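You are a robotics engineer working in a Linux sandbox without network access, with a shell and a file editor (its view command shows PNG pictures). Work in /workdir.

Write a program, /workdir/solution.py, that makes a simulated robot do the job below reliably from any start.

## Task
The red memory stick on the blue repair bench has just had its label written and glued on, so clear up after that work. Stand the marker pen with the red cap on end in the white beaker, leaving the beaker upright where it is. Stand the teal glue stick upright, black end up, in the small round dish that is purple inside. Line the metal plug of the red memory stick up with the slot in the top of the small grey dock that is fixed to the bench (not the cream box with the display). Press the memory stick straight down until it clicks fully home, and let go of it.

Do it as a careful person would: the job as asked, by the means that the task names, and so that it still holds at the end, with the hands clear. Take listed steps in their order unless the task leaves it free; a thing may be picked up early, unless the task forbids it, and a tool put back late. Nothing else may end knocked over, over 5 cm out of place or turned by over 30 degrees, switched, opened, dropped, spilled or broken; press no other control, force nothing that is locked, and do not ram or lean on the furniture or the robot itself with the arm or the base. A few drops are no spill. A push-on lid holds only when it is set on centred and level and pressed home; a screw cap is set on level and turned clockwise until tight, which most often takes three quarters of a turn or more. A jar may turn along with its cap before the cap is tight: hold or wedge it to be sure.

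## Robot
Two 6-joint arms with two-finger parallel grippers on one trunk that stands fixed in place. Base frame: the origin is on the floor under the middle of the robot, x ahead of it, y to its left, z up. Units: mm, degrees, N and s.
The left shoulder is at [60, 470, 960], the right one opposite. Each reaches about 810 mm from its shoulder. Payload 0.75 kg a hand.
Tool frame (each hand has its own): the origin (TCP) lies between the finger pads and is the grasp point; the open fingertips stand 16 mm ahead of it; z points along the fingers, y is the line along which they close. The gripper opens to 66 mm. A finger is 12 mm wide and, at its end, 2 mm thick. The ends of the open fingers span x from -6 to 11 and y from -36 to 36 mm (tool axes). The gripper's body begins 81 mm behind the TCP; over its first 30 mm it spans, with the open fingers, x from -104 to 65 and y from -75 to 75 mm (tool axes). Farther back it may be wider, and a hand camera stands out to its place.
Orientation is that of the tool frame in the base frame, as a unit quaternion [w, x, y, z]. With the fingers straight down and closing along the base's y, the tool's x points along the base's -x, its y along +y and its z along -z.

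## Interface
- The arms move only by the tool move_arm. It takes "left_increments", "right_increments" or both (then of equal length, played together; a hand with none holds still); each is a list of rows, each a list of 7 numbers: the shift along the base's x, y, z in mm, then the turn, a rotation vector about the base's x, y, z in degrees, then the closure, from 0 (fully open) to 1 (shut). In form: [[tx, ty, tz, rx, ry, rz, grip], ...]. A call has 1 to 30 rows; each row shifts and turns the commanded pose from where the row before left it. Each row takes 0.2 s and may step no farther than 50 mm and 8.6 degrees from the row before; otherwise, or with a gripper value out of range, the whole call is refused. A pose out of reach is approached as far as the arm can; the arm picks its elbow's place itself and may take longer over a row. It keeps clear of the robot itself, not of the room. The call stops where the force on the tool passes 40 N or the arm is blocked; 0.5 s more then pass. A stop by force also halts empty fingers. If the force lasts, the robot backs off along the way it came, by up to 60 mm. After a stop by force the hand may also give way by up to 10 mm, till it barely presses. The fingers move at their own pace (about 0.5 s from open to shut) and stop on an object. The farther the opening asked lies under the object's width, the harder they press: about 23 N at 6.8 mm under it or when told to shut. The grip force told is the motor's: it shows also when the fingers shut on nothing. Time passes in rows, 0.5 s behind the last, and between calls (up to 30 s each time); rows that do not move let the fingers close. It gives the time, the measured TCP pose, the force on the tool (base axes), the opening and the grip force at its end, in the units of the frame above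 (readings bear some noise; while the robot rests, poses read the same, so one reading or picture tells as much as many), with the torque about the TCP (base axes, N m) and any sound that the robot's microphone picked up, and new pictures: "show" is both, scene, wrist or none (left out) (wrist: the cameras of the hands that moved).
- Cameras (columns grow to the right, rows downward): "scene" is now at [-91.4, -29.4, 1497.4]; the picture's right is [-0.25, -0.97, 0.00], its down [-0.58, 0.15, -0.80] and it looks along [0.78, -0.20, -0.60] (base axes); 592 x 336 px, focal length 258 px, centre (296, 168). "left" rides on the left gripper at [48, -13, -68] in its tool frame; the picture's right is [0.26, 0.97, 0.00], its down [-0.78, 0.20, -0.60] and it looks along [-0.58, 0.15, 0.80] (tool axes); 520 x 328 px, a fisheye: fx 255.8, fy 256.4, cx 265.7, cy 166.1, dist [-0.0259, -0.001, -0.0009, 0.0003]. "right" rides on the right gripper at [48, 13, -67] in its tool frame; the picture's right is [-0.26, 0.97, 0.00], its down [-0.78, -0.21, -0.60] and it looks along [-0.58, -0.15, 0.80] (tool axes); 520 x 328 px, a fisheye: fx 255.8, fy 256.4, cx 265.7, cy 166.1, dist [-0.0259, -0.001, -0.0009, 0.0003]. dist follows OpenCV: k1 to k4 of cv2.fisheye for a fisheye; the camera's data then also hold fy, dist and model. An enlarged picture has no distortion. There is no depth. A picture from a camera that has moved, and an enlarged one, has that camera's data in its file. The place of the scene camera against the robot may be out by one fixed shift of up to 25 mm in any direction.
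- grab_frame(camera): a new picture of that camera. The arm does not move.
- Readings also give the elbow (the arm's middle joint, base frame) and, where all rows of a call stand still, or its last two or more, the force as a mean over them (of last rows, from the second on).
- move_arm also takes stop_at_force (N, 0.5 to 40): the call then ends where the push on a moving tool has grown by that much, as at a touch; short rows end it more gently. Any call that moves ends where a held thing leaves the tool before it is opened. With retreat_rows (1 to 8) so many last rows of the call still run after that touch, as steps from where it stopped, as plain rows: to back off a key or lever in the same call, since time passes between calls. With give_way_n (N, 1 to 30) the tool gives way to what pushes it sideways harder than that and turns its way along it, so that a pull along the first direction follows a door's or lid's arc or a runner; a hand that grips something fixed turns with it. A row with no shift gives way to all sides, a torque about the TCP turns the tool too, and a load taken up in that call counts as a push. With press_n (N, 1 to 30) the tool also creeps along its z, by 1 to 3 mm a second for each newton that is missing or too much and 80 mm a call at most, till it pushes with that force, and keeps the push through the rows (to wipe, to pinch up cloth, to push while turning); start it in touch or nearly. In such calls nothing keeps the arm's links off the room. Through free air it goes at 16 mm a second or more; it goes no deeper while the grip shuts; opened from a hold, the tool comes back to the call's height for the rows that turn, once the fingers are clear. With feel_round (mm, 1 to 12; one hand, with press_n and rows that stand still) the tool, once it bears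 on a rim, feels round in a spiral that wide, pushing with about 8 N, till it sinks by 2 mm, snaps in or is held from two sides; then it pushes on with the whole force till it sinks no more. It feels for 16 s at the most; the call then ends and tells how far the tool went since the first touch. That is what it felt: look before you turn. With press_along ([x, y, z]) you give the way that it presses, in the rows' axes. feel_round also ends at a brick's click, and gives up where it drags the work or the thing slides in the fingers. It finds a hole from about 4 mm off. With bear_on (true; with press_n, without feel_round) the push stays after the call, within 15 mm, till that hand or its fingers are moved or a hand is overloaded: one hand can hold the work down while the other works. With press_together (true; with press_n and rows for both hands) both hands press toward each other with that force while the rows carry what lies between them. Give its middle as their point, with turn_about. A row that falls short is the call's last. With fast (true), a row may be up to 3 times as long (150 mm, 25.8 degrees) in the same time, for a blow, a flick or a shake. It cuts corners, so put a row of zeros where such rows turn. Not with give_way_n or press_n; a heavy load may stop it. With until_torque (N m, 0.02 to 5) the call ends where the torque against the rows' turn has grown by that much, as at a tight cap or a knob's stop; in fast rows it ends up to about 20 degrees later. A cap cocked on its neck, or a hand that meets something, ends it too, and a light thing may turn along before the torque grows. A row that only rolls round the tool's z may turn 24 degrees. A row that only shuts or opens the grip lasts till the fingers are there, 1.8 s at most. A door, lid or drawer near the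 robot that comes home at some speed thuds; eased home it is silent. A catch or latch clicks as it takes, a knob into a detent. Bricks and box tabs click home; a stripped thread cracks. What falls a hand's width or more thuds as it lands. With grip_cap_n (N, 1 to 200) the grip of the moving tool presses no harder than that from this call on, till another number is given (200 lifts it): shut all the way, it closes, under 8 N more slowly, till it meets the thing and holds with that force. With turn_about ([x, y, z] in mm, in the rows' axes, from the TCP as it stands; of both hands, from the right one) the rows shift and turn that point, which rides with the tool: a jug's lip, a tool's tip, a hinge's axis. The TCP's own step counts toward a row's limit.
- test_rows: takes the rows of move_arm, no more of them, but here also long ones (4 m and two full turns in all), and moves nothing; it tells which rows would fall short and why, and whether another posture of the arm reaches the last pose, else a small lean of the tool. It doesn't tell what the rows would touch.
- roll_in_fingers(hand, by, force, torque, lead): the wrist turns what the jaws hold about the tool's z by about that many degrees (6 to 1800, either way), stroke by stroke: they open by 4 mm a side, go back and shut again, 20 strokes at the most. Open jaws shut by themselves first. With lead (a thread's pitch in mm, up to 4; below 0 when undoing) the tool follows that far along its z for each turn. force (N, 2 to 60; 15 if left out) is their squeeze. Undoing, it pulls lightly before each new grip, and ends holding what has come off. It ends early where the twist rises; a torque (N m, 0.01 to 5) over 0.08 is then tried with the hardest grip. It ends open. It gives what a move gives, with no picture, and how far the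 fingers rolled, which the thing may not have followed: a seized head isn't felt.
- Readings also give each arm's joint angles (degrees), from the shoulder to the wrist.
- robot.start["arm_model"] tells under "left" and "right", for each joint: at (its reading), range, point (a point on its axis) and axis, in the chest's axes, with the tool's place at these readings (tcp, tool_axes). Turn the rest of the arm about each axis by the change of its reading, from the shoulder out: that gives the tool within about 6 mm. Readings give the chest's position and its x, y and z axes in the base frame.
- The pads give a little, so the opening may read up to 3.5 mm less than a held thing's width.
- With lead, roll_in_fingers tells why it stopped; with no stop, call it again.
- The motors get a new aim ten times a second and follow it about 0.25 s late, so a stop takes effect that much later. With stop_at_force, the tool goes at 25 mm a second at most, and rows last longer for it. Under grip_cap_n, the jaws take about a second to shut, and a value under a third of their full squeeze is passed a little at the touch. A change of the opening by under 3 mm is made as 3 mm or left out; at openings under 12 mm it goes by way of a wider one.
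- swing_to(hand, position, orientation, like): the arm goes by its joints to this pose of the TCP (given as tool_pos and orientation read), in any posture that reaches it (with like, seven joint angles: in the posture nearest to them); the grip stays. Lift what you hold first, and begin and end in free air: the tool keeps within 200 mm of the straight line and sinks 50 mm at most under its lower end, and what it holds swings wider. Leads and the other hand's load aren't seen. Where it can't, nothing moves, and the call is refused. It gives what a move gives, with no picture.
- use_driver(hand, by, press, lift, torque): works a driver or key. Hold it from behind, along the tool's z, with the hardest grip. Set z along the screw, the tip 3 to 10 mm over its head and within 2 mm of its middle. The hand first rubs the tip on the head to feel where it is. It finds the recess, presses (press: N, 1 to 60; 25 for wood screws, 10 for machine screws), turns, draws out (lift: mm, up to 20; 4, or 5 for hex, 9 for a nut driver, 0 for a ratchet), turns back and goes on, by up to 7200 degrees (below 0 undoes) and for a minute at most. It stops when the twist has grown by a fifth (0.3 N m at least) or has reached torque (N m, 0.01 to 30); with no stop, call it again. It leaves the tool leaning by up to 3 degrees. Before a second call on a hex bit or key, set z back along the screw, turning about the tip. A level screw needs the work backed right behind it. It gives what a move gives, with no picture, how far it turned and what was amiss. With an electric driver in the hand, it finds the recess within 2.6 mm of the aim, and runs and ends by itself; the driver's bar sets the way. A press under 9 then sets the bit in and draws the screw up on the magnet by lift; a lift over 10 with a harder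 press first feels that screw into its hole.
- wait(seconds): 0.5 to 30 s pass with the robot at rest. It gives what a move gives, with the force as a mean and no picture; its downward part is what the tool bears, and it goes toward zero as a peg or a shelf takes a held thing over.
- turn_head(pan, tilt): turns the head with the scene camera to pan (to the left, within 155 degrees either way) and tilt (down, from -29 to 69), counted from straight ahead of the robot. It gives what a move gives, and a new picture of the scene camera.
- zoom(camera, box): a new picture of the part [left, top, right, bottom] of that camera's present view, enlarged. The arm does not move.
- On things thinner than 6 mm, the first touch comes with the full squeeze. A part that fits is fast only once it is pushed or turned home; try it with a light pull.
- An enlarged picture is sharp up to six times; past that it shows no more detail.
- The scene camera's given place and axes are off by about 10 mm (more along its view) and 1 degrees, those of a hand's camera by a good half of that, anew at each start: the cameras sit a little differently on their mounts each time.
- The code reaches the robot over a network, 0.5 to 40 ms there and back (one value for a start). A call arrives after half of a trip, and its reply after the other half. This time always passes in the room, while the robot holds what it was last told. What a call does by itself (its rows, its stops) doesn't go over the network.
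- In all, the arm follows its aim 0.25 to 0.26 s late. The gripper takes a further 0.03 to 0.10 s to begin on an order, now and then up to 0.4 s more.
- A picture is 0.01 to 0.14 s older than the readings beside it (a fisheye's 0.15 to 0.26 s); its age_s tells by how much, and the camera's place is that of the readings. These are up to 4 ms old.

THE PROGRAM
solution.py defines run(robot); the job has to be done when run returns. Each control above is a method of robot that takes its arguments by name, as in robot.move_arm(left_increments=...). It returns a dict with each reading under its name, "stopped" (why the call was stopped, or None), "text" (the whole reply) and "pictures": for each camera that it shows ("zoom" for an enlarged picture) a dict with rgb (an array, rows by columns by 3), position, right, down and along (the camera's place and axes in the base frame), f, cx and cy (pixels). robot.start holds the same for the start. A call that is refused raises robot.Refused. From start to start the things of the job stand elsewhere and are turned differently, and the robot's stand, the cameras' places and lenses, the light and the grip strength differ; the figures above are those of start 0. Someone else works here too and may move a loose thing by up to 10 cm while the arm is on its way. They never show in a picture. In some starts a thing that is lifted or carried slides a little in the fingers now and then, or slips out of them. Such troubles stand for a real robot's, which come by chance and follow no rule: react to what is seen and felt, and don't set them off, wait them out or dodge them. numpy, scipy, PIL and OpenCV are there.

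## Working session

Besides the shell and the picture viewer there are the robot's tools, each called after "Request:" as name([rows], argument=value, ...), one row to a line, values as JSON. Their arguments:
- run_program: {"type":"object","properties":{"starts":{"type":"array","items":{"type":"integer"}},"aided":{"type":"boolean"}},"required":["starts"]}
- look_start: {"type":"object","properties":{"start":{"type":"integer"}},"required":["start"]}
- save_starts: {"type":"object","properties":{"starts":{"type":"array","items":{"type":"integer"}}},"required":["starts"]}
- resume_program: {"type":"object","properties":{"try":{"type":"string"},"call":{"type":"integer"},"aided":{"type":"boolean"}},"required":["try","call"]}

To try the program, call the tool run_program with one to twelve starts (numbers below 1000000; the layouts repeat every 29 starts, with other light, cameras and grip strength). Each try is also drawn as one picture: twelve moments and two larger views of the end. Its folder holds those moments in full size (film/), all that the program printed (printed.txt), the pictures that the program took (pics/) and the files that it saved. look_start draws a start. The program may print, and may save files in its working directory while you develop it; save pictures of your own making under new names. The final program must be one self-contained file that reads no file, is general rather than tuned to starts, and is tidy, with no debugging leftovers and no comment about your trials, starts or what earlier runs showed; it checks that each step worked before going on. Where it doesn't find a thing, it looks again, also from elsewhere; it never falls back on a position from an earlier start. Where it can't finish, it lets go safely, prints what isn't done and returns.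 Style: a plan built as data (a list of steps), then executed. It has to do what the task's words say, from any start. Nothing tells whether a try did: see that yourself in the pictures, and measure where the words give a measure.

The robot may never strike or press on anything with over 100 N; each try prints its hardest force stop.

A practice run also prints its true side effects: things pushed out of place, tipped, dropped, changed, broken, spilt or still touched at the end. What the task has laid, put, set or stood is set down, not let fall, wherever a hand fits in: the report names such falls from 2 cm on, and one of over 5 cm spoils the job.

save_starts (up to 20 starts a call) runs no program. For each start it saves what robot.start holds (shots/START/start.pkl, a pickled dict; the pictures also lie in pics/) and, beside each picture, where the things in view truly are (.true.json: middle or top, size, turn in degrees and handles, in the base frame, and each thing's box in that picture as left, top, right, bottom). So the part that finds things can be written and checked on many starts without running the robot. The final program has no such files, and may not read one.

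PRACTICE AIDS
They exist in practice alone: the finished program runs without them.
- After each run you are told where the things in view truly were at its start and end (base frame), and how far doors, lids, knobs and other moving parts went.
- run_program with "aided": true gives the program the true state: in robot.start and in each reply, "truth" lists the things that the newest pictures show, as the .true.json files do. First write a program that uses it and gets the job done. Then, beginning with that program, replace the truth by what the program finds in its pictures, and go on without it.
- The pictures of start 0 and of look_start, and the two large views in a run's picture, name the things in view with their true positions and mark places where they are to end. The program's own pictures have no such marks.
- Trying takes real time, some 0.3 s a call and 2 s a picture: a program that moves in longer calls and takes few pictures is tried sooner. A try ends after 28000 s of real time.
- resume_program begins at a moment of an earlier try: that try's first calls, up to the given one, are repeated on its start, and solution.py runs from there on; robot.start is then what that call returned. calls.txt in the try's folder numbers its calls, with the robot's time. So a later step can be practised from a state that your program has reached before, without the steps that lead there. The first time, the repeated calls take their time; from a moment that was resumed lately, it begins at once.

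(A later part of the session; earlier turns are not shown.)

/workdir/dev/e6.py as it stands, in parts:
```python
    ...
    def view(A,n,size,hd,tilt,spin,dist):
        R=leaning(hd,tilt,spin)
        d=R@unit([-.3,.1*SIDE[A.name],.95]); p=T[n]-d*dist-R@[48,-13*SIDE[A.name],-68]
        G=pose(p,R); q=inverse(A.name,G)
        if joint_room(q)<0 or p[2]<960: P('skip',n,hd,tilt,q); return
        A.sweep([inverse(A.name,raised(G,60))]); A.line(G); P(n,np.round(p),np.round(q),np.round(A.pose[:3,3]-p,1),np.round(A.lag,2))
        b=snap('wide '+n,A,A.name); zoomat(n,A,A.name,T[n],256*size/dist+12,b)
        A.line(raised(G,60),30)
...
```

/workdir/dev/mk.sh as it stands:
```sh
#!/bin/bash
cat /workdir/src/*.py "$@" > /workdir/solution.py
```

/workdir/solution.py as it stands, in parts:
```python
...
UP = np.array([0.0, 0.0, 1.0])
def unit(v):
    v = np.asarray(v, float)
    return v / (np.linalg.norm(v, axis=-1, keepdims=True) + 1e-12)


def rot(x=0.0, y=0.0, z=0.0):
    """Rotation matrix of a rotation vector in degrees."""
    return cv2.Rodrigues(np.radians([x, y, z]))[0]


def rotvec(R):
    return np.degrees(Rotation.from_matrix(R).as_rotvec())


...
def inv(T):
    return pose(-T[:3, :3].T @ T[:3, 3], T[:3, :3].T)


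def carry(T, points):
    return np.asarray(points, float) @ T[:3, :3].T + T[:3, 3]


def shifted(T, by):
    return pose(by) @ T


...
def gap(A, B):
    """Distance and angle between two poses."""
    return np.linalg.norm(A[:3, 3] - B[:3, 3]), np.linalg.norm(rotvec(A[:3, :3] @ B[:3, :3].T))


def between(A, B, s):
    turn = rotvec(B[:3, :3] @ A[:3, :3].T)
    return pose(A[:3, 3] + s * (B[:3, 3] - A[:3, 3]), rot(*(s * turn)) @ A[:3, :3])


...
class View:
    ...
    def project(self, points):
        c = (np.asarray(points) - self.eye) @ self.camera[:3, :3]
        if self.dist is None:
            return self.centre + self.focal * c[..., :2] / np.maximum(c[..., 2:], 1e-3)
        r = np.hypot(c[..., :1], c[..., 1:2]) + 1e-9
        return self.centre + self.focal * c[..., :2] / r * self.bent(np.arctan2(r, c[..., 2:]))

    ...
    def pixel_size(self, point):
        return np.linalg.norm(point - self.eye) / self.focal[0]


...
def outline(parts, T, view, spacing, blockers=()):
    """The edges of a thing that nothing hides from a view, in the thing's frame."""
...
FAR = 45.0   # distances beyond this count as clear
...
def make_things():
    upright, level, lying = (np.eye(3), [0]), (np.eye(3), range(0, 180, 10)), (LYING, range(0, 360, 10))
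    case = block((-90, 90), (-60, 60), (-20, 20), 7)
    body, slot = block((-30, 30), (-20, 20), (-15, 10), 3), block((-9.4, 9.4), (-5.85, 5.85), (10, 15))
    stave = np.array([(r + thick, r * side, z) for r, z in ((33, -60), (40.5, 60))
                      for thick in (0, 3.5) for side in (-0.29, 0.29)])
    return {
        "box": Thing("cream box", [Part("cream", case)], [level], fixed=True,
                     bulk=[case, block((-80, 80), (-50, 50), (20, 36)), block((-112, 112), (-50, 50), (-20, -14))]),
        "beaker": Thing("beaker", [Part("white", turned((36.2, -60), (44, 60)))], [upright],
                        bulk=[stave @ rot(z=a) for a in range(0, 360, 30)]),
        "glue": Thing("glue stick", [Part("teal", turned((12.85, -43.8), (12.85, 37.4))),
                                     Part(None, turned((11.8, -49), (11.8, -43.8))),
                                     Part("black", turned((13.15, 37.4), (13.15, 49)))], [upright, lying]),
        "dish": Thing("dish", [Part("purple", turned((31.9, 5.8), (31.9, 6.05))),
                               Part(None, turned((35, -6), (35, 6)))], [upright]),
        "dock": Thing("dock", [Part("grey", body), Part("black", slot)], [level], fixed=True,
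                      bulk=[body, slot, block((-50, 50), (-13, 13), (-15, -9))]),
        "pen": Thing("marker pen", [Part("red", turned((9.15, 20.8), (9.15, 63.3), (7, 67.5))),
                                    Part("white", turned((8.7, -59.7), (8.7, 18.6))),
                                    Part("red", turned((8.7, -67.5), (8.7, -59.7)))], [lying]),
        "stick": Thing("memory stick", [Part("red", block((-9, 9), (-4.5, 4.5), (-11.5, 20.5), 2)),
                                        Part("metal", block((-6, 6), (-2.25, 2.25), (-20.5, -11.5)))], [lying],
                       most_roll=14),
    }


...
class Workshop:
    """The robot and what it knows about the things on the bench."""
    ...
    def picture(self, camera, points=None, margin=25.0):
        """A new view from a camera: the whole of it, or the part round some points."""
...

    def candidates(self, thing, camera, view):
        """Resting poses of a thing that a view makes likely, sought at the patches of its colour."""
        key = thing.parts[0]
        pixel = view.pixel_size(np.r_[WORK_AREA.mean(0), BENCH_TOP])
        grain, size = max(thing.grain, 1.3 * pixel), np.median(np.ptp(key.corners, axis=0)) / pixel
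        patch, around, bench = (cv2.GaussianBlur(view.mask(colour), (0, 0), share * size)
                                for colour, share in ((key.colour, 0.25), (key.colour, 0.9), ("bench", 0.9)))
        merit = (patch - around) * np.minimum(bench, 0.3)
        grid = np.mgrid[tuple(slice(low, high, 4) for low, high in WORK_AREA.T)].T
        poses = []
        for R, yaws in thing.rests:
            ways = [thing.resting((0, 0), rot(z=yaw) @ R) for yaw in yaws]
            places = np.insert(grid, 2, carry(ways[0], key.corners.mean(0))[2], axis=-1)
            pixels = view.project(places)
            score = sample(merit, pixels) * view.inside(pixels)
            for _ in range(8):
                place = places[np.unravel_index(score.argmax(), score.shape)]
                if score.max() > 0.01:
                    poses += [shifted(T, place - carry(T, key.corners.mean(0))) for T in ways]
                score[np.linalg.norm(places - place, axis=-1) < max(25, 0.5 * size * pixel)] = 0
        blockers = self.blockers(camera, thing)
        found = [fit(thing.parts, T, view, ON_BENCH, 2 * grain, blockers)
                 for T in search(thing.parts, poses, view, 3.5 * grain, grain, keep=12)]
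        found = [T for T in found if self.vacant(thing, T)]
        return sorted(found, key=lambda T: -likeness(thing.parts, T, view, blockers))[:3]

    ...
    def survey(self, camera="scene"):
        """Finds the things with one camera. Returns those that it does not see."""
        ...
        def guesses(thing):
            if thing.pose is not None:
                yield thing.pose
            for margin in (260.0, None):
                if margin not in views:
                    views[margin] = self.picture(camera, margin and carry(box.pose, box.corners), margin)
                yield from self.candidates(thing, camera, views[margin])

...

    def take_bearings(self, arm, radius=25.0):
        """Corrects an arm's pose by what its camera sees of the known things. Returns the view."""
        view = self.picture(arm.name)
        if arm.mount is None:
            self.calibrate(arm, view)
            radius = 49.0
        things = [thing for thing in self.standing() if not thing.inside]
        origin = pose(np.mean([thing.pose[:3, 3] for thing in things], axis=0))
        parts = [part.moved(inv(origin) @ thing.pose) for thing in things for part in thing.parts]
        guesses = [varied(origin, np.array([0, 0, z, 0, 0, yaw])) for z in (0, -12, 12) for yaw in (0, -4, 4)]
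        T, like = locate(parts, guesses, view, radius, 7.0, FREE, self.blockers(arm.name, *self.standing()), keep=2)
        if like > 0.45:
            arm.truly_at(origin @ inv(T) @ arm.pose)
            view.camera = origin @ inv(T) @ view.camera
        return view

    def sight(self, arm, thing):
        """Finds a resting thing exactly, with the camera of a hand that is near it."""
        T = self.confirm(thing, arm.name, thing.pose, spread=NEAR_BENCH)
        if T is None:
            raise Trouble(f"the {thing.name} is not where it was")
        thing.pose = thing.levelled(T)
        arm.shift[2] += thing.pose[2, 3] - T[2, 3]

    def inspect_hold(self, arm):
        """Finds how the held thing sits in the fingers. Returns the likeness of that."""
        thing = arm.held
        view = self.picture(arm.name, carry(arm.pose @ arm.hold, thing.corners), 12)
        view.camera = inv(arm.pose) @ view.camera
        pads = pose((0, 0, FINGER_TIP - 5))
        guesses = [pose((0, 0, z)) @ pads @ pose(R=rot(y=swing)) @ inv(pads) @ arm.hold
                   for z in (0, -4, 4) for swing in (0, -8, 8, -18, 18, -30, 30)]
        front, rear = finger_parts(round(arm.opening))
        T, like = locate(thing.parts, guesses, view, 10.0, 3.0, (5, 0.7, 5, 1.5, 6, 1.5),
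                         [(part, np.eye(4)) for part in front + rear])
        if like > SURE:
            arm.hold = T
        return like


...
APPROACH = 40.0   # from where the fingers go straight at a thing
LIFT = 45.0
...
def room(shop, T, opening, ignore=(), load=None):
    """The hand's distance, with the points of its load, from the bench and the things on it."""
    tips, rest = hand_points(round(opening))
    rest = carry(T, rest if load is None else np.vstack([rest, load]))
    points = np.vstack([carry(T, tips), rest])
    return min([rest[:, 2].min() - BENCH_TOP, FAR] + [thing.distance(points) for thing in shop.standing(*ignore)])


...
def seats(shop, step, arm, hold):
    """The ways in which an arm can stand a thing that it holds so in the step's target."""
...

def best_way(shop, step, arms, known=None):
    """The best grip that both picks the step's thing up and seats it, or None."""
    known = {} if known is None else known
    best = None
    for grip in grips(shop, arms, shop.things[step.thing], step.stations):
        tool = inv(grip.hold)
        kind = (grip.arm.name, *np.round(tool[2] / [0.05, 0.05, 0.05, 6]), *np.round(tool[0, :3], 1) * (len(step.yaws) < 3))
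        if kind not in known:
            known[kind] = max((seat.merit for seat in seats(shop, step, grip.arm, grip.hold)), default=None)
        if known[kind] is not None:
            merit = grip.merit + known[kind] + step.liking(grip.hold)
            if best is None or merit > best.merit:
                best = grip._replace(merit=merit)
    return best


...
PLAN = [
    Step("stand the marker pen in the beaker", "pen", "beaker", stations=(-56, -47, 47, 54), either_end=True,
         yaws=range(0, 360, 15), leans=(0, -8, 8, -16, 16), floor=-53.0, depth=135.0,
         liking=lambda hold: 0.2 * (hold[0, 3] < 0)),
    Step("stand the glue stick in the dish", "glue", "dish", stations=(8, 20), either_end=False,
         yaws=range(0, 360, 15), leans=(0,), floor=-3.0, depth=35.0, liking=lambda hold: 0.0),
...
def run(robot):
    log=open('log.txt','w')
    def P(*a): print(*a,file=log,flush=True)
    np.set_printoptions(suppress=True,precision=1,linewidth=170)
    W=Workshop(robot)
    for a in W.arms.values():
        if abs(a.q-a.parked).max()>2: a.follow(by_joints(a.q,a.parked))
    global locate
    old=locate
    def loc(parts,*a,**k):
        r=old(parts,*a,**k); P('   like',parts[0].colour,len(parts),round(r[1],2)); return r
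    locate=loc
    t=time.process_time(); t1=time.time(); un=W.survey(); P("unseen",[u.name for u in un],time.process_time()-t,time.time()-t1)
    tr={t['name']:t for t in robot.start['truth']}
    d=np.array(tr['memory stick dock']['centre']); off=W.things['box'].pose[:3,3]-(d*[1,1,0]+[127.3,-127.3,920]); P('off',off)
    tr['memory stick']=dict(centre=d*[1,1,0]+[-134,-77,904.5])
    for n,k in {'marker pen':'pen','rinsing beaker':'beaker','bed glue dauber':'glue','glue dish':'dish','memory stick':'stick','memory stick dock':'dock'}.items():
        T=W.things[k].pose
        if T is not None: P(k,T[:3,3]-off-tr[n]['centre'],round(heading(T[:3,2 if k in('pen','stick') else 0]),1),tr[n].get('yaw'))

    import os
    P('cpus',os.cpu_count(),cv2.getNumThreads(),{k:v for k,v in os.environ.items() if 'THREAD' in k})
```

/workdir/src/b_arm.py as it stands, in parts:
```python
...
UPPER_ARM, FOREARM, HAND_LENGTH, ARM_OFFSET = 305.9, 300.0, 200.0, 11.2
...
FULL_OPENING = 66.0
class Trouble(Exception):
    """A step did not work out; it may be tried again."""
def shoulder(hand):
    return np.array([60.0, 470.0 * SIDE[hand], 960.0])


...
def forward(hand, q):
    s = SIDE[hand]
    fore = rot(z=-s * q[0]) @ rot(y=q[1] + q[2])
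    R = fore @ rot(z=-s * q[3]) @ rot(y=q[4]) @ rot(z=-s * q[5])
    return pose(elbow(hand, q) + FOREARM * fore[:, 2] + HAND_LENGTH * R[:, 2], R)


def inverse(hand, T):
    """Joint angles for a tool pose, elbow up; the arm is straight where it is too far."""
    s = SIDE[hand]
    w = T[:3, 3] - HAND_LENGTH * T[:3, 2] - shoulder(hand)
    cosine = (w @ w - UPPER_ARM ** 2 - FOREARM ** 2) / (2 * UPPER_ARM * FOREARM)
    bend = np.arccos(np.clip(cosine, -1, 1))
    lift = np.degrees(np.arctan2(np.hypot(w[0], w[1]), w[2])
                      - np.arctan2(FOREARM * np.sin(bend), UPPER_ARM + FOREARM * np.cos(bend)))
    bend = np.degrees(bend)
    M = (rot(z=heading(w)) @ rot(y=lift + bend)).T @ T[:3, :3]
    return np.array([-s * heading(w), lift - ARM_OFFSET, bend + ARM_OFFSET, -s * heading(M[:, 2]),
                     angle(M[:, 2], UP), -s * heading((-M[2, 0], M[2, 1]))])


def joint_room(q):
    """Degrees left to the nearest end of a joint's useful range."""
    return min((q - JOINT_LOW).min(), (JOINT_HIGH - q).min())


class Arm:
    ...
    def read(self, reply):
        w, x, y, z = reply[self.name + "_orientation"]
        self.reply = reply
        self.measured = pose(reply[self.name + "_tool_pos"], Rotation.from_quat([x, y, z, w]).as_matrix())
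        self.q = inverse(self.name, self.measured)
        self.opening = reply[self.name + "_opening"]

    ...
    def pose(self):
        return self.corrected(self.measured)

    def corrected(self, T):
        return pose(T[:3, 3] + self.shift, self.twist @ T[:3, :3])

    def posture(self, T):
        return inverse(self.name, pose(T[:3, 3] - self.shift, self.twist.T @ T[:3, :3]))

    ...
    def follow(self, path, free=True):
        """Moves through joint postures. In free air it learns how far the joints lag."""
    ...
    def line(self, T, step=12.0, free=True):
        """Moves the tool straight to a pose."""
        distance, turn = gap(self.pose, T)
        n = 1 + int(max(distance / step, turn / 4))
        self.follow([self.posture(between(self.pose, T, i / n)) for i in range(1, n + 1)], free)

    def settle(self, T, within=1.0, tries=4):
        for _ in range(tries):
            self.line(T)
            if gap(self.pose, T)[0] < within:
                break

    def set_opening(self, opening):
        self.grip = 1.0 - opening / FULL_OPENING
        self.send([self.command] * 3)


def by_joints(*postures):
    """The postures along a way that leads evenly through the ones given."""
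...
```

```bash
cd /workdir; for s in 5 22; do echo == $s; cat runs/013_start$s/log.txt; done
```

```text
== 5
   like cream 1 0.99
   like white 1 0.99
   like teal 3 0.85
   like purple 2 0.95
   like grey 2 0.85
   like red 3 0.95
   like red 2 0.87
unseen [] 5.5508593070000005 14.194526195526123
off [-13.  16.   0.]
pen [ 1.6 -1.1  0.1] -35.5 -36.0
beaker [ 4.  -0.1  0. ] 0.0 106.0
glue [-4.5 -3.4  0. ] 0.0 39.0
dish [-0.  -2.7  0. ] 0.0 136.0
stick [-0.  -4.1  0. ] 45.5 None
dock [-1.6 -2.1  0. ] -134.2 -135.0
cpus 2 2 {'OPENBLAS_NUM_THREADS': '1', 'OMP_NUM_THREADS': '1'}
== 22
   like cream 1 0.98
   like white 1 0.99
   like teal 3 0.86
   like purple 2 0.85
   like grey 2 0.74
   like red 3 0.95
   like red 2 0.86
unseen [] 6.401730209 15.111056327819824
off [-14.1   4.3   0. ]
pen [-0.  -1.8  0.1] 107.0 106.0
beaker [2.3 0.7 0. ] 0.0 -116.0
glue [-0.4 -3.4  0. ] 0.0 -179.0
dish [-0.6 -0.7  0. ] 0.0 -112.0
stick [ 0.3 -3.3  0. ] 45.3 None
dock [-0.8 -1.8  0. ] 45.6 -135.0
cpus 2 2 {'OPENBLAS_NUM_THREADS': '1', 'OMP_NUM_THREADS': '1'}
```

```bash
cd /workdir && cat > src/h_moves.py <<'E'
# ------------------------------------------------------------------- moves


def travel(shop, arm, goal):
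    """Takes an arm to a joint posture, lifting it from the shoulder where things are in the way."""
    load = carry(arm.hold, arm.held.points) if arm.held else None
    ceiling = wrist_height(arm.name, arm.parked) + 5

    def lifts(q):
        lifted = [q - [0, by, 0, 0, 0, 0] for by in (0, 4, 8, 13, 20, 30)]
        return lifted[:1] + [p for p in lifted[1:] if wrist_height(arm.name, p) < ceiling]

    def shortfall(path):
        poses = [arm.corrected(forward(arm.name, q)) for q in [arm.q] + path]
        space = np.array([room(shop, T, arm.opening, load=load) for T in poses])
        way = np.cumsum([0] + [gap(A, B)[0] for A, B in zip(poses, poses[1:])])
        wanted = np.minimum(space[0] + 0.2 * way, space[-1] + 0.2 * (way[-1] - way))
        return (np.minimum(wanted, 22 if arm.mount is not None else FAR) - space).max()

    best = np.inf, None
    for first, last in sorted(itertools.product(lifts(arm.q), lifts(goal)), key=lambda ends: -ends[0][1] - ends[1][1]):
        path = by_joints(arm.q, first, last, goal)
        best = min(best, (shortfall(path), path), key=lambda item: item[0])
        if best[0] < 3:
            break
    arm.follow(best[1])


def park(shop, arm):
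    if np.abs(arm.q - arm.parked).max() > 5:
        travel(shop, arm, arm.parked)


def lookout(shop, arm, T, thing):
    """A posture like that for pose T, well clear of the bench, with a thing before the hand camera."""
    away = unit(np.cross(T[:3, 3] - shoulder(arm.name), UP))
    for lean, distance in itertools.product(range(0, 61, 10), (130, 100, 170, 220)):
        R = rot(*(lean * away)) @ T[:3, :3]
        L = pose(thing.pose[:3, 3] - R @ [-20, 0, distance], R)
        if joint_room(arm.posture(L)) > 0 and room(shop, L, FULL_OPENING) > (25 if arm.mount is not None else FAR - 1):
            return arm.posture(L)
    raise Trouble(f"the {arm.name} hand cannot get a look at the {thing.name}")


def look_over(shop, grip, thing):
    """Brings an open hand above a thing, and finds the arm's true pose and the thing from there."""
    arm = grip.arm
    for other in shop.arms.values():
        if other is not arm:
            park(shop, other)
    if arm.opening < FULL_OPENING - 3:
        arm.set_opening(FULL_OPENING)
    travel(shop, arm, lookout(shop, arm, thing.pose @ inv(grip.hold), thing))
    shop.take_bearings(arm)
    shop.sight(arm, thing)


def check_hold(shop, arm):
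    """Makes sure that the thing is still between the fingers, and finds how it sits there."""
    if not -5 < arm.opening - arm.held.width < 4:
        raise Trouble(f"the {arm.held.name} is not between the fingers")
    shop.inspect_hold(arm)


def pick(shop, grip, thing):
    arm = grip.arm
    arm.set_opening(grip.opening)
    travel(shop, arm, arm.posture(backed(thing.pose @ inv(grip.hold), APPROACH)))
    for distance in (APPROACH, 0.4 * APPROACH):
        arm.settle(backed(thing.pose @ inv(grip.hold), distance), 1.5, 2)
        shop.sight(arm, thing)
    arm.settle(thing.pose @ inv(grip.hold), 1.0, 3)
    arm.set_opening(0)
    hold = inv(arm.pose) @ thing.pose
    arm.held, arm.hold = thing, shifted(hold, [0, -hold[1, 3], 0])
    arm.line(raised(arm.pose, LIFT))
    check_hold(shop, arm)


def let_go(shop, arm):
    """Opens the fingers a little and draws them back from the thing."""
    thing = arm.held
    thing.pose = arm.pose @ arm.hold
    arm.set_opening(thing.width + 12)
    arm.held = None
    T = arm.pose
    ways = [[between(T, far, s) for s in (0.15, 0.3, 0.5, 0.75, 1)]
            for far in (raised(backed(T, back), up) for back, up in ((55, 0), (40, 25), (20, 45), (0, 55)))]
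    way = max(ways, key=lambda poses: sum(room(shop, P, arm.opening, [thing]) for P in poses)
              + 30 * min(0, joint_room(arm.posture(poses[-1]))))
    arm.line(way[-1])


def best_seat(shop, step, arm):
    seat = max(seats(shop, step, arm, arm.hold), key=lambda seat: seat.merit, default=None)
    if seat is None:
        raise Trouble(f"the {arm.held.name} cannot be brought to its place as it is held")
    return seat


def stand_in(shop, step, arm):
    """Lowers the held thing into the step's target and lets go of it."""
    thing, target = arm.held, shop.things[step.into]
    seat = best_seat(shop, step, arm)
    travel(shop, arm, arm.posture(raised(target.pose @ seat.entry @ inv(arm.hold), 10)))
    check_hold(shop, arm)
    shop.take_bearings(arm)
    arm.settle(target.pose @ seat.entry @ inv(arm.hold), 2.0, 2)
    arm.settle(target.pose @ seat.final @ inv(arm.hold), 2.0, 2)
    let_go(shop, arm)
    thing.inside = target


E
python - <<'E'
import re
p='/workdir/src/b_arm.py'; s=open(p).read()
s=s.replace('''def inverse(hand, T):''','''def wrist_height(hand, q):
    return carry(forward(hand, q), [0, 0, -HAND_LENGTH])[2]


def inverse(hand, T):''')
open(p,'w').write(s)
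E
cat > dev/dbg.py <<'E'

# ======================= dev logging (not part of the program)
import time,pickle,os,functools,traceback
np.set_printoptions(suppress=True,precision=1,linewidth=170)
_log=None; _depth=[0]; _S={}; _n=[0]
def P(*a):
    global _log
    if _log is None: _log=open('log.txt','w')
    print(' '*_depth[0]+' '.join(str(round(x,2)) if isinstance(x,float) else str(x) for x in a),file=_log,flush=True)
_NAMES={'marker pen':'pen','rinsing beaker':'beaker','bed glue dauber':'glue','glue dish':'dish','memory stick':'stick','memory stick dock':'dock'}
def _nm(x):
    if isinstance(x,(Thing,Arm)): return x.name
    if isinstance(x,str): return x
    if isinstance(x,Grip):
        T=inv(x.hold); return 'grip(%s m%.2f op%.0f at%s z%s x%s)'%(x.arm.name,x.merit,x.opening,T[:3,3],np.round(T[:3,2],2).tolist(),np.round(T[:3,0],2).tolist())
    if hasattr(x,'words'): return x.thing
def _wrap(owner,name,after=None,quiet=False):
    f=owner[name] if isinstance(owner,dict) else getattr(owner,name)
    @functools.wraps(f)
    def g(*a,**k):
        if not quiet: P(name,*[n for n in map(_nm,a) if n],'#%d'%_S.get('calls',0))
        _depth[0]+=1; t=time.process_time()
        try:
            r=f(*a,**k)
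            if after: after(r,*a,**k)
            if time.process_time()-t>3 and name in('best_way','travel','best_seat','survey','candidates'): P('cpu',time.process_time()-t)
            return r
        except Trouble as e:
            if not getattr(e,'told',0): P('TROUBLE',e); e.told=1
            raise
        finally: _depth[0]-=1
    if isinstance(owner,dict): owner[name]=g
    else: setattr(owner,name,g)
def _draw(view,items,name):
    im=np.ascontiguousarray((255*(view.rgb[:,:,::-1]/255)**.7).astype(np.uint8))
    for parts,T,col in items:
        e=outline(parts,T,view,6*view.pixel_size(T[:3,3]))[0]
        for u in view.project(carry(T,e.point)).clip(-1e4,1e4): cv2.circle(im,(int(round(u[0]*8)),int(round(u[1]*8))),6,col,-1,cv2.LINE_AA,3)
    _n[0]+=1; cv2.putText(im,'%d %s'%(_n[0],name),(4,14),0,.5,(0,255,255),1)
    cv2.imwrite('v%03d.jpg'%_n[0],im,[1,90]); return _n[0]
def _after_locate(r,parts,guesses,view,*a,**k):
    T,like=r; G=guesses[0]
    n=_draw(view,[(parts,G,(255,128,0))]+([(parts,T,(0,255,0))] if T is not None else []),'%s %.2f'%(parts[0].colour,like))
    P('locate v%03d'%n,parts[0].colour,len(parts),'like',float(like),*(('d',T[:3,3]-G[:3,3],rotvec(T[:3,:3]@G[:3,:3].T)) if T is not None else ()))
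def _after_line(r,arm,T,*a,**k): P('line err',arm.pose[:3,3]-T[:3,3],rotvec(arm.pose[:3,:3]@T[:3,:3].T),'op',arm.opening,'F',np.array(arm.reply[arm.name+'_force']),'jr %.0f'%joint_room(arm.q))
def _after_bear(r,shop,arm,*a,**k): P('bias',arm.shift,rotvec(arm.twist))
def _truth(shop):
    tr=_S.get('truth',{})
    return {k:(np.array(v['centre']),v.get('yaw'),v.get('tilt')) for k,v in tr.items()}
class _Spy:
    def __init__(s,robot): s.r=robot; s.start=robot.start; s.Refused=robot.Refused; s._see(robot.start)
    def _see(s,rep):
        for t in rep.get('truth') or []:
            if t['name'] in _NAMES: _S.setdefault('truth',{})[_NAMES[t['name']]]=t
    def __getattr__(s,n):
        def call(**k):
            rep=getattr(s.r,n)(**k); _S['calls']=_S.get('calls',0)+1; s._see(rep)
            for l in rep['text'].split('\n'):
                if any(w in l for w in ('sound','click','thud','heard','stopped','short')): P('TEXT',l[:300])
            return rep
        return call
def _after_hold(r,shop,arm,*a,**k):
    T=inv(arm.hold); P('hold: tool at',T[:3,3],'z',np.round(T[:3,2],2).tolist(),'op',arm.opening,'est',(arm.pose@arm.hold)[:3,3],'true',_truth(shop).get([k for k,v in shop.things.items() if v is arm.held][0]))
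def _after_survey(r,shop,*a,**k):
    tr=_truth(shop)
    P('unseen',[t.name for t in r],{k:np.round(t.pose[:3,3]).tolist() for k,t in shop.things.items() if t.pose is not None})
_G=globals()
_wrap(_G,'locate',_after_locate,True); _wrap(Arm,'line',_after_line,True); _wrap(Workshop,'take_bearings',_after_bear); _wrap(Workshop,'sight'); _wrap(Workshop,'inspect_hold',_after_hold); _wrap(Workshop,'survey',_after_survey)
_wrap(_G,'best_way',lambda r,*a,**k:P('->',_nm(r)))
_wrap(_G,'best_seat',lambda r,shop,step,arm:P('-> m%.2f'%r.merit,'tool z',np.round((shop.things[step.into].pose@r.final@inv(arm.hold))[:3,2],2).tolist(),'x',np.round((shop.things[step.into].pose@r.final@inv(arm.hold))[:3,0],2).tolist()))
_wrap(_G,'travel',lambda r,shop,arm,goal:P('q',arm.q,'err',arm.q-goal))
for _f in ('park','look_over','pick','let_go','stand_in','plug_in','relocate','recover','carry_out','watch','line_up','press_home','put_down','search_for'):
    if _f in _G: _wrap(_G,_f)
_run=run
def run(robot):
    try: _run(_Spy(robot))
    except Exception: P(traceback.format_exc()); raise
    finally: P('END calls',_S.get('calls'),'cpu',time.process_time())
E
cat > dev/e9.py <<'E'
def run(robot):
    shop=Workshop(robot)
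    for a in shop.arms.values(): park(shop,a)
    shop.survey()
    for step in PLAN:
        thing=shop.things[step.thing]
        grip=best_way(shop,step,shop.arms.values())
        look_over(shop,grip,thing)
        grip=best_way(shop,step,[grip.arm])
        pick(shop,grip,thing)
        if step.thing=='stick':
            arm=grip.arm; seat=best_seat(shop,step,arm); target=shop.things['dock']
            travel(shop, arm, arm.posture(raised(target.pose @ seat.entry @ inv(arm.hold), 10)))
            check_hold(shop, arm)
            shop.take_bearings(arm)
            arm.settle(target.pose @ seat.entry @ inv(arm.hold), 1.0, 3)
            pickle.dump(dict(shift=arm.shift,twist=arm.twist,mount=arm.mount,camera=arm.camera,hold=arm.hold,command=arm.command,lag=arm.lag,name=arm.name,head=shop.head_fix,poses={k:t.pose for k,t in shop.things.items()}),open('state.pkl','wb'))
            shop.sight(arm,target)
            shop.picture('scene',carry(target.pose,target.corners),30)
        else:
            stand_in(shop,step,grip.arm)
E
dev/mk.sh dev/e9.py dev/dbg.py; python -c "import ast;ast.parse(open('/workdir/solution.py').read())"
```

```text
(no output)
```

Request:
run_program(starts=[0], aided=true)

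```text
start 0: the program ran to its end; ended at 150 s after 83 calls; force stops 0; side effects: blank stick is still touched; picture: runs/014_start0/film.png
truly, at the start (base frame, mm): marker pen middle [486.0, -71.0, 909.0], turned -39.0 degrees; rinsing beaker middle [645.0, -221.0, 960.0], turned 78.0 degrees; bed glue dauber middle [455.0, 93.0, 949.0], turned -10.0 degrees; glue dish middle [536.0, 0.0, 906.0], turned 169.0 degrees; memory stick dock middle [552.0, 127.0, 915.0], turned -135.0 degrees; first aid cabinet door middle [429.0, -642.0, 1530.0], turned to 0.0 degrees (shut 0.0, open 105.0)
truly, at the end (base frame, mm): marker pen middle [642.0, -217.0, 971.0], turned 3.0 degrees; rinsing beaker middle [645.0, -221.0, 960.0], turned 78.0 degrees; bed glue dauber middle [536.0, -1.0, 952.0], turned -11.0 degrees; glue dish middle [536.0, 0.0, 906.0], turned 169.0 degrees; memory stick dock middle [552.0, 127.0, 915.0], turned -135.0 degrees; memory stick middle [552.0, 119.0, 966.0], turned 47.0 degrees; writer file dial middle [697.0, 53.0, 950.0], turned to 0.0 degrees (shut 0.0, open 120.0); timing belt middle [707.0, 297.0, 903.0], turned -133.0 degrees; timing belt middle [827.0, 417.0, 903.0], turned -135.0 degrees; first aid cabinet door middle [429.0, -642.0, 1530.0], turned to 0.0 degrees (shut 0.0, open 105.0); laptop middle [956.0, 246.0, 908.0], turned -135.0 degrees
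truly, parts that move: first aid cabinet door turns from 0 (shut) to 105 (open) degrees: 0 at the start, 0 to 0 on the way, 0 at the end; writer copy button slides from 0 (shut) to 3 (open) mm: -0 at the start, -0 to -0 on the way, -0 at the end; writer file dial turns from 0 (shut) to 120 (open) degrees: 0 at the start, 0 to 0 on the way, 0 at the end; laptop power button slides from 0 (shut) to 2 (open) mm: -0 at the start, -0 to -0 on the way, -0 at the end
```

```bash
cd /workdir; cat runs/014_start0/log.txt | cut -c1-220
```

```text
park left #0
park right #0
survey #0
  locate v001 cream 1 like 0.99 d [-2.  -0.2  0.9] [  -0.4   -0.3 -180. ]
  locate v002 white 1 like 0.99 d [-1.1  0.4 -0.1] [   0.7   -0.2 -178.6]
  locate v003 teal 3 like 0.81 d [ 0.3 -0.2 -0.3] [ 0.  -1.5 11. ]
  locate v004 purple 2 like 0.97 d [ 0.4  0.  -0.2] [-0.   0.2  1.8]
  locate v005 grey 2 like 0.87 d [ 0.1 -0.  -0. ] [   0.     0.  -178.3]
  locate v006 red 3 like 0.96 d [ 0.5 -0.6 -0.1] [ 0.  -0.   0.1]
  locate v007 red 2 like 0.89 d [ 0.6  0.5 -0.1] [-0.1  0.1 -2.6]
 unseen [] {'box': [674.0, 6.0, 920.0], 'beaker': [639.0, -214.0, 960.0], 'glue': [452.0, 100.0, 949.0], 'dish': [532.0, 7.0, 906.0], 'dock': [548.0, 134.0, 915.0], 'pen': [482.0, -62.0, 909.0], 'stick': [414.0, 58.0, 90
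 cpu 5.71
best_way pen #9
 -> grip(right m3.35 op34 at[ -1.    8.3 -61.8] z[0.1, -0.81, 0.57] x[0.07, -0.57, -0.82])
 cpu 14.12
look_over grip(right m3.35 op34 at[ -1.    8.3 -61.8] z[0.1, -0.81, 0.57] x[0.07, -0.57, -0.82]) marker pen #9
 park left #9
 travel right #9
  q [ 63.2  52.3  31.6 -36.2  97.9  99.5] err [ 0.3  2.  -1.2 -0.4  1.  -0.4]
 take_bearings right #10
   locate v008 cream 14 like 0.72 d [ 6.9 -8.3  2.2] [ 2.3 -1.7 -1.9]
  bias [-5.   6.1  2.2] [-2.3  1.7  1.9]
 sight right marker pen #11
   locate v009 red 3 like 0.92 d [ 0.9 -0.6 -0.2] [-0.8  0.2 -0. ]
best_way pen #12
 -> grip(right m3.54 op34 at[ -1.    8.3 -61.8] z[0.1, -0.81, 0.57] x[0.07, -0.57, -0.82])
 cpu 10.38
pick grip(right m3.54 op34 at[ -1.    8.3 -61.8] z[0.1, -0.81, 0.57] x[0.07, -0.57, -0.82]) marker pen #12
 travel right #13
  q [ 63.4  49.5  41.8 -36.2  90.2 107.7] err [ 0.1  0.6  0.  -0.2  0.4 -0. ]
  line err [-0.5  0.2 -1. ] [-0.   0.  -0.1] op 34.0 F [12.5 25.3 -0.4] jr 17
 sight right marker pen #15
   locate v010 red 3 like 0.9 d [-0.7 -0.2 -0.1] [-0.5  0.2 -0.1]
  line err [-1.1  0.  -4.9] [0.  0.1 0.3] op 34.0 F [ 7.3 17.2  2.5] jr 17
  line err [ 0.4 -0.2  1.7] [ 0.  -0.1  0. ] op 34.0 F [ -9.2 -17.1  -5. ] jr 17
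 sight right marker pen #18
   locate v011 red 3 like 0.86 d [ 0.3 -0.4 -0.1] [-0.2  0.  -0.1]
  line err [-0.   0.6  6.4] [ 0.6 -0.3 -0.2] op 34.0 F [3.2 7.5 4.4] jr 17
  line err [-0.   0.1  3.6] [ 0.2 -0.2 -0.2] op 34.0 F [ -7.4 -12.8   1.8] jr 17
  line err [-0.   0.3  3.5] [ 0.  -0.1  0.2] op 34.0 F [ 1.7  8.4 10.3] jr 17
  line err [ 0.1 -0.2 -7.7] [-0.3  0.5 -0.1] op 15.6 F [-12.6 -22.6  -5. ] jr 16
 inspect_hold right #24
   locate v012 red 3 like 0.83 d [-0.  -0.3  0.1] [ 0.8 -0.  -0.5]
  hold: tool at [ -1.6  10.5 -61.9] z [0.12, -0.81, 0.57] op 15.6 est [482.9 -63.1 946.3] true (array([487., -71., 945.]), -39.0, 1)
stand_in pen right #25
 best_seat pen right #25
  -> m1.58 tool z [0.81, 0.09, -0.57] x [0.57, 0.08, 0.82]
 travel right #25
  q [  29.    24.4   49.   -23.2   54.5 -150.6] err [-0.6  0.  -1.3  1.5  1.3 -1.3]
 inspect_hold right #27
   locate v013 red 3 like 0.83 d [2.3 0.1 3.3] [ 0.8  4.  -0.6]
  hold: tool at [ -1.9  10.2 -62.7] z [0.13, -0.77, 0.63] op 15.8 est [ 642.  -217.3 1124.5] true (array([ 652., -226., 1123.]), -6.0, 95)
 take_bearings right #28
   locate v014 cream 11 like 0.5 d [-14.    5.3  12.9] [1.1 1.5 0.9]
  bias [-1.5  4.  -3.2] [-3.4  0.2  0.9]
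  line err [ 0.5  0.5 -0.3] [-0.2 -0.1 -0. ] op 15.8 F [-23.4 -13.4 -15.8] jr 15
  line err [-4.   1.3 -1. ] [0.2 0.4 0.5] op 15.8 F [4.9 1.5 6.1] jr 26
  line err [-1.9  1.1 -0.8] [0.3 0.3 0.3] op 15.8 F [-17.3  -9.5  -5. ] jr 26
 let_go right #32
   line err [ 3.  -1.2 -2.5] [-0.3 -0.1 -0.2] op 30.8 F [-0.2 -2.2 -9.5] jr 25
best_way glue #34
 -> grip(left m3.94 op42 at[-2.   2.  12.1] z[0.41, -0.41, -0.82] x[-0.58, 0.58, -0.57])
look_over grip(left m3.94 op42 at[-2.   2.  12.1] z[0.41, -0.41, -0.82] x[-0.58, 0.58, -0.57]) glue stick #34
 park right #34
  travel right #34
   q [  0.3 -20.8  91.1  -2.  107.6   1.9] err [ 0.4 -1.7  0.5 -2.1 -1.4  1.8]
 travel left #35
  q [ 42.5  -3.6 105.3   2.2  44.2  -3.7] err [ 0.2  0.3  0.7 -0.  -0.2 -0. ]
 take_bearings left #36
   locate v015 cream 11 like 0.78 d [  4.8 -16.3  11.3] [-0.7 -1.9 -0.7]
  bias [-3.3 13.1 -3.9] [0.7 1.9 0.7]
 sight left glue stick #37
   locate v016 teal 3 like 0.91 d [ 0.6 -0.4  0.4] [ -0.9  -1.1 -13.8]
best_way glue #38
 -> grip(left m3.90 op42 at[-2.   2.  12.1] z[0.41, -0.41, -0.82] x[-0.58, 0.58, -0.57])
pick grip(left m3.90 op42 at[-2.   2.  12.1] z[0.41, -0.41, -0.82] x[-0.58, 0.58, -0.57]) glue stick #38
 travel left #39
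  q [43.9 11.8 95.5  0.2 36.3 -2. ] err [-0.1  0.4  0.6 -0.4 -0.5  0.4]
  line err [ 0.8 -0.4 -1.1] [0.3 0.3 0.1] op 42.0 F [-0.3  0.3 -8.8] jr 28
 sight left glue stick #41
   locate v017 teal 3 like 0.85 d [ 0.1  0.  -1. ] [   1.8   -1.5 -176.2]
  line err [-0.3 -1.2  3.1] [-0.6 -0.3 -0.2] op 42.0 F [-5.5  5.3  1.9] jr 25
  line err [-0.5 -0.2  0.3] [-0.1  0.  -0.2] op 42.0 F [-7.7  7.3 -1.1] jr 25
 sight left glue stick #44
   locate v018 teal 3 like 0.93 d [-0.   0.4  0.8] [-0.6 -0.8 -9.5]
  line err [-0.7  1.1 -2.8] [0.3 0.2 0.2] op 42.0 F [-10.9  10.9  -0.4] jr 24
  line err [ 0.2 -0.   0.4] [0.  0.1 0.1] op 42.0 F [-2.8  1.5 -8.3] jr 24
  line err [-0.4 -0.3 -3. ] [ 0.2 -0.1 -0.4] op 23.8 F [ 1.5 -1.4 -8.7] jr 32
 inspect_hold left #49
   locate v019 teal 3 like 0.83 d [-0.4  0.6 -1.7] [ 0.  -0.8 -0.2]
  hold: tool at [-1.7  0.9 11.5] z [0.39, -0.4, -0.83] op 23.8 est [452.7 101.1 992.6] true (array([455.,  93., 992.]), -11.0, 0)
stand_in glue left #50
 best_seat glue left #50
  -> m1.88 tool z [0.39, -0.4, -0.83] x [-0.59, 0.59, -0.56]
 travel left #50
  q [45.  45.7 35.3 -0.1 63.3 -1.2] err [-0.2 -0.5  1.1  0.3 -0.5 -0.4]
 inspect_hold left #51
   locate v020 teal 3 like 0.82 d [ 0.1 -0.2 -0. ] [-0.1 -0.2  0.1]
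  hold: tool at [-1.5  0.9 11.5] z [0.39, -0.4, -0.83] op 23.8 est [532.    9.2 996.1] true (array([534.,   2., 995.]), -11.0, 1)
 take_bearings left #52
   locate v021 cream 8 like 0.87 d [0.7 0.6 1.3] [ 0.  -0.   0.1]
  bias [-4.  12.5 -5.3] [0.7 1.9 0.6]
  line err [-0.5 -0.2 -2.1] [ 0.1 -0.1  0.2] op 23.8 F [1.  1.1 4. ] jr 13
  line err [-0.8 -0.8  2. ] [-0.1  0.1  0.3] op 23.8 F [-23.1  22.1  -9.3] jr 12
  line err [ 1.2 -1.3 -0.1] [-0.1  0.1 -0.3] op 23.8 F [ 19.1 -19.1   3.1] jr 20
 let_go left #56
   line err [ 0.7 -1.1 -3.8] [0. 0. 0.] op 38.8 F [ 19.4 -19.7   4. ] jr 28
best_way stick #58
 -> grip(left m6.03 op34 at[ 1.7 13.6 18.4] z[-0.11, -0.9, -0.42] x[0.05, 0.42, -0.91])
look_over grip(left m6.03 op34 at[ 1.7 13.6 18.4] z[-0.11, -0.9, -0.42] x[0.05, 0.42, -0.91]) memory stick #58
 park right #58
 travel left #59
  q [37.4 35.1 45.1 24.  95.  81.9] err [ 0.4  0.2 -1.7 -1.2  1.7  0.4]
 take_bearings left #60
   locate v022 cream 8 like 0.72 d [ 0.7  3.9 -6.5] [-0.3  0.1  0.5]
  bias [-3.9  9.3  1.5] [1.  1.9 0. ]
 sight left memory stick #61
   locate v023 red 2 like 0.96 d [-0.2  0.2 -0.1] [-0.6 -0.6  0.1]
best_way stick #62
 -> grip(left m6.01 op34 at[ 1.7 13.7 17. ] z[-0.11, -0.93, -0.34] x[0.04, 0.34, -0.94])
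pick grip(left m6.01 op34 at[ 1.7 13.7 17. ] z[-0.11, -0.93, -0.34] x[0.04, 0.34, -0.94]) memory stick #62
 travel left #63
  q [39.  35.1 60.9 20.9 78.2 79.1] err [-0.2  0.2 -0.3  0.2  0.2  0.2]
  line err [-0.4  0.1 -1.4] [0.2 0.  0.3] op 33.6 F [ 20.7 -15.3   1.6] jr 31
 sight left memory stick #65
   locate v024 red 2 like 0.97 d [0.8 0.8 0.5] [-0.1 -2.  -0.2]
  line err [-0.3  0.3  4.6] [-0.5 -0.4  0.1] op 33.6 F [ 2.6 -2.   6.1] jr 31
  line err [-0.6 -0.3 -0.8] [ 0.  -0.1 -0.1] op 33.6 F [-17.3  15.4  -3.2] jr 30
 sight left memory stick #68
   locate v025 red 2 like 0.96 d [-0.1 -0.  -0.2] [ 0.6 -2.1  0. ]
  line err [1.2 0.8 2. ] [-0.1 -0.1  0.1] op 34.0 F [ 7.6 -3.  11. ] jr 29
  line err [1.1 0.8 2. ] [-0.1 -0.   0. ] op 34.0 F [-10.3   9.4   4.7] jr 29
  line err [1.2 0.8 2. ] [-0.1 -0.1  0.3] op 33.8 F [ 1.9  4.9 11. ] jr 29
  line err [ -2.9  -1.7 -11.8] [ 0.6  0.8 -0.6] op 17.5 F [-0.4  1.  -9.1] jr 29
 inspect_hold left #74
   locate v026 red 2 like 0.95 d [0.4 0.7 0.4] [-0.4 -3.   1. ]
  hold: tool at [ 1.4 14.1 19.1] z [-0.12, -0.91, -0.39] op 17.5 est [410.2  57.4 937.3] true (array([413.,  49., 938.]), 134.0, 90)
best_seat stick left #75
 -> m1.36 tool z [0.56, -0.74, -0.39] x [-0.25, 0.3, -0.92]
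travel left #75
 q [  26.7   20.1  102.2  112.6   25.9 -123.6] err [-0.  -0.2  0.2  2.9  0.2 -2.4]
inspect_hold left #77
  locate v027 red 2 like 0.87 d [ 0.3 -0.  -0.2] [ 0.5  2.  -0.2]
 hold: tool at [ 1.2 14.5 18.7] z [-0.11, -0.93, -0.36] op 17.5 est [549.3 134.2 975.9] true (array([555., 123., 975.]), 44.0, 2)
take_bearings left #78
  locate v028 cream 6 like 0.59 d [ 6.3  3.  -5.5] [3.9 1.6 3.5]
 bias [-2.1 14.5 -5.9] [-2.8  0.3 -3.5]
 line err [1.1 0.7 1.7] [-0.1 -0.1 -0. ] op 17.5 F [14.9 -6.6 -5.3] jr 10
 line err [-0.3 -0.  -0.2] [-0.1 -0.1 -0. ] op 17.5 F [ 5.1 -1.2  1.2] jr 10
sight left dock #81
  locate v029 grey 2 like 0.77 d [-0.1  7.7 -5.5] [-1.1 -0.4 -2.5]
END calls 83 cpu 45.6
```

```bash
cd /workdir && cat > dev/vs.py <<'E'
import sys,cv2,numpy as np
d=sys.argv[1]; import glob
d=sorted(glob.glob('/workdir/runs/'+d+'*'))[-1] if not d.startswith('/') else d
ims=[cv2.imread(f'{d}/v{int(n):03d}.jpg') for n in sys.argv[2:]]
cols=min(3,len(ims)) if len(ims)!=4 else 2
h=max(i.shape[0] for i in ims); w=max(i.shape[1] for i in ims); g=[]
for i in ims:
    c=np.zeros((h,w,3),np.uint8); c[:i.shape[0],:i.shape[1]]=i; g.append(c)
while len(g)%cols: g.append(np.zeros_like(g[0]))
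cv2.imwrite('/tmp/a.png',np.vstack([np.hstack(g[i:i+cols]) for i in range(0,len(g),cols)]))
E
python dev/vs.py 014_start0 8 11 13 14 20 21 27 28 29
```

```text
(no output)
```

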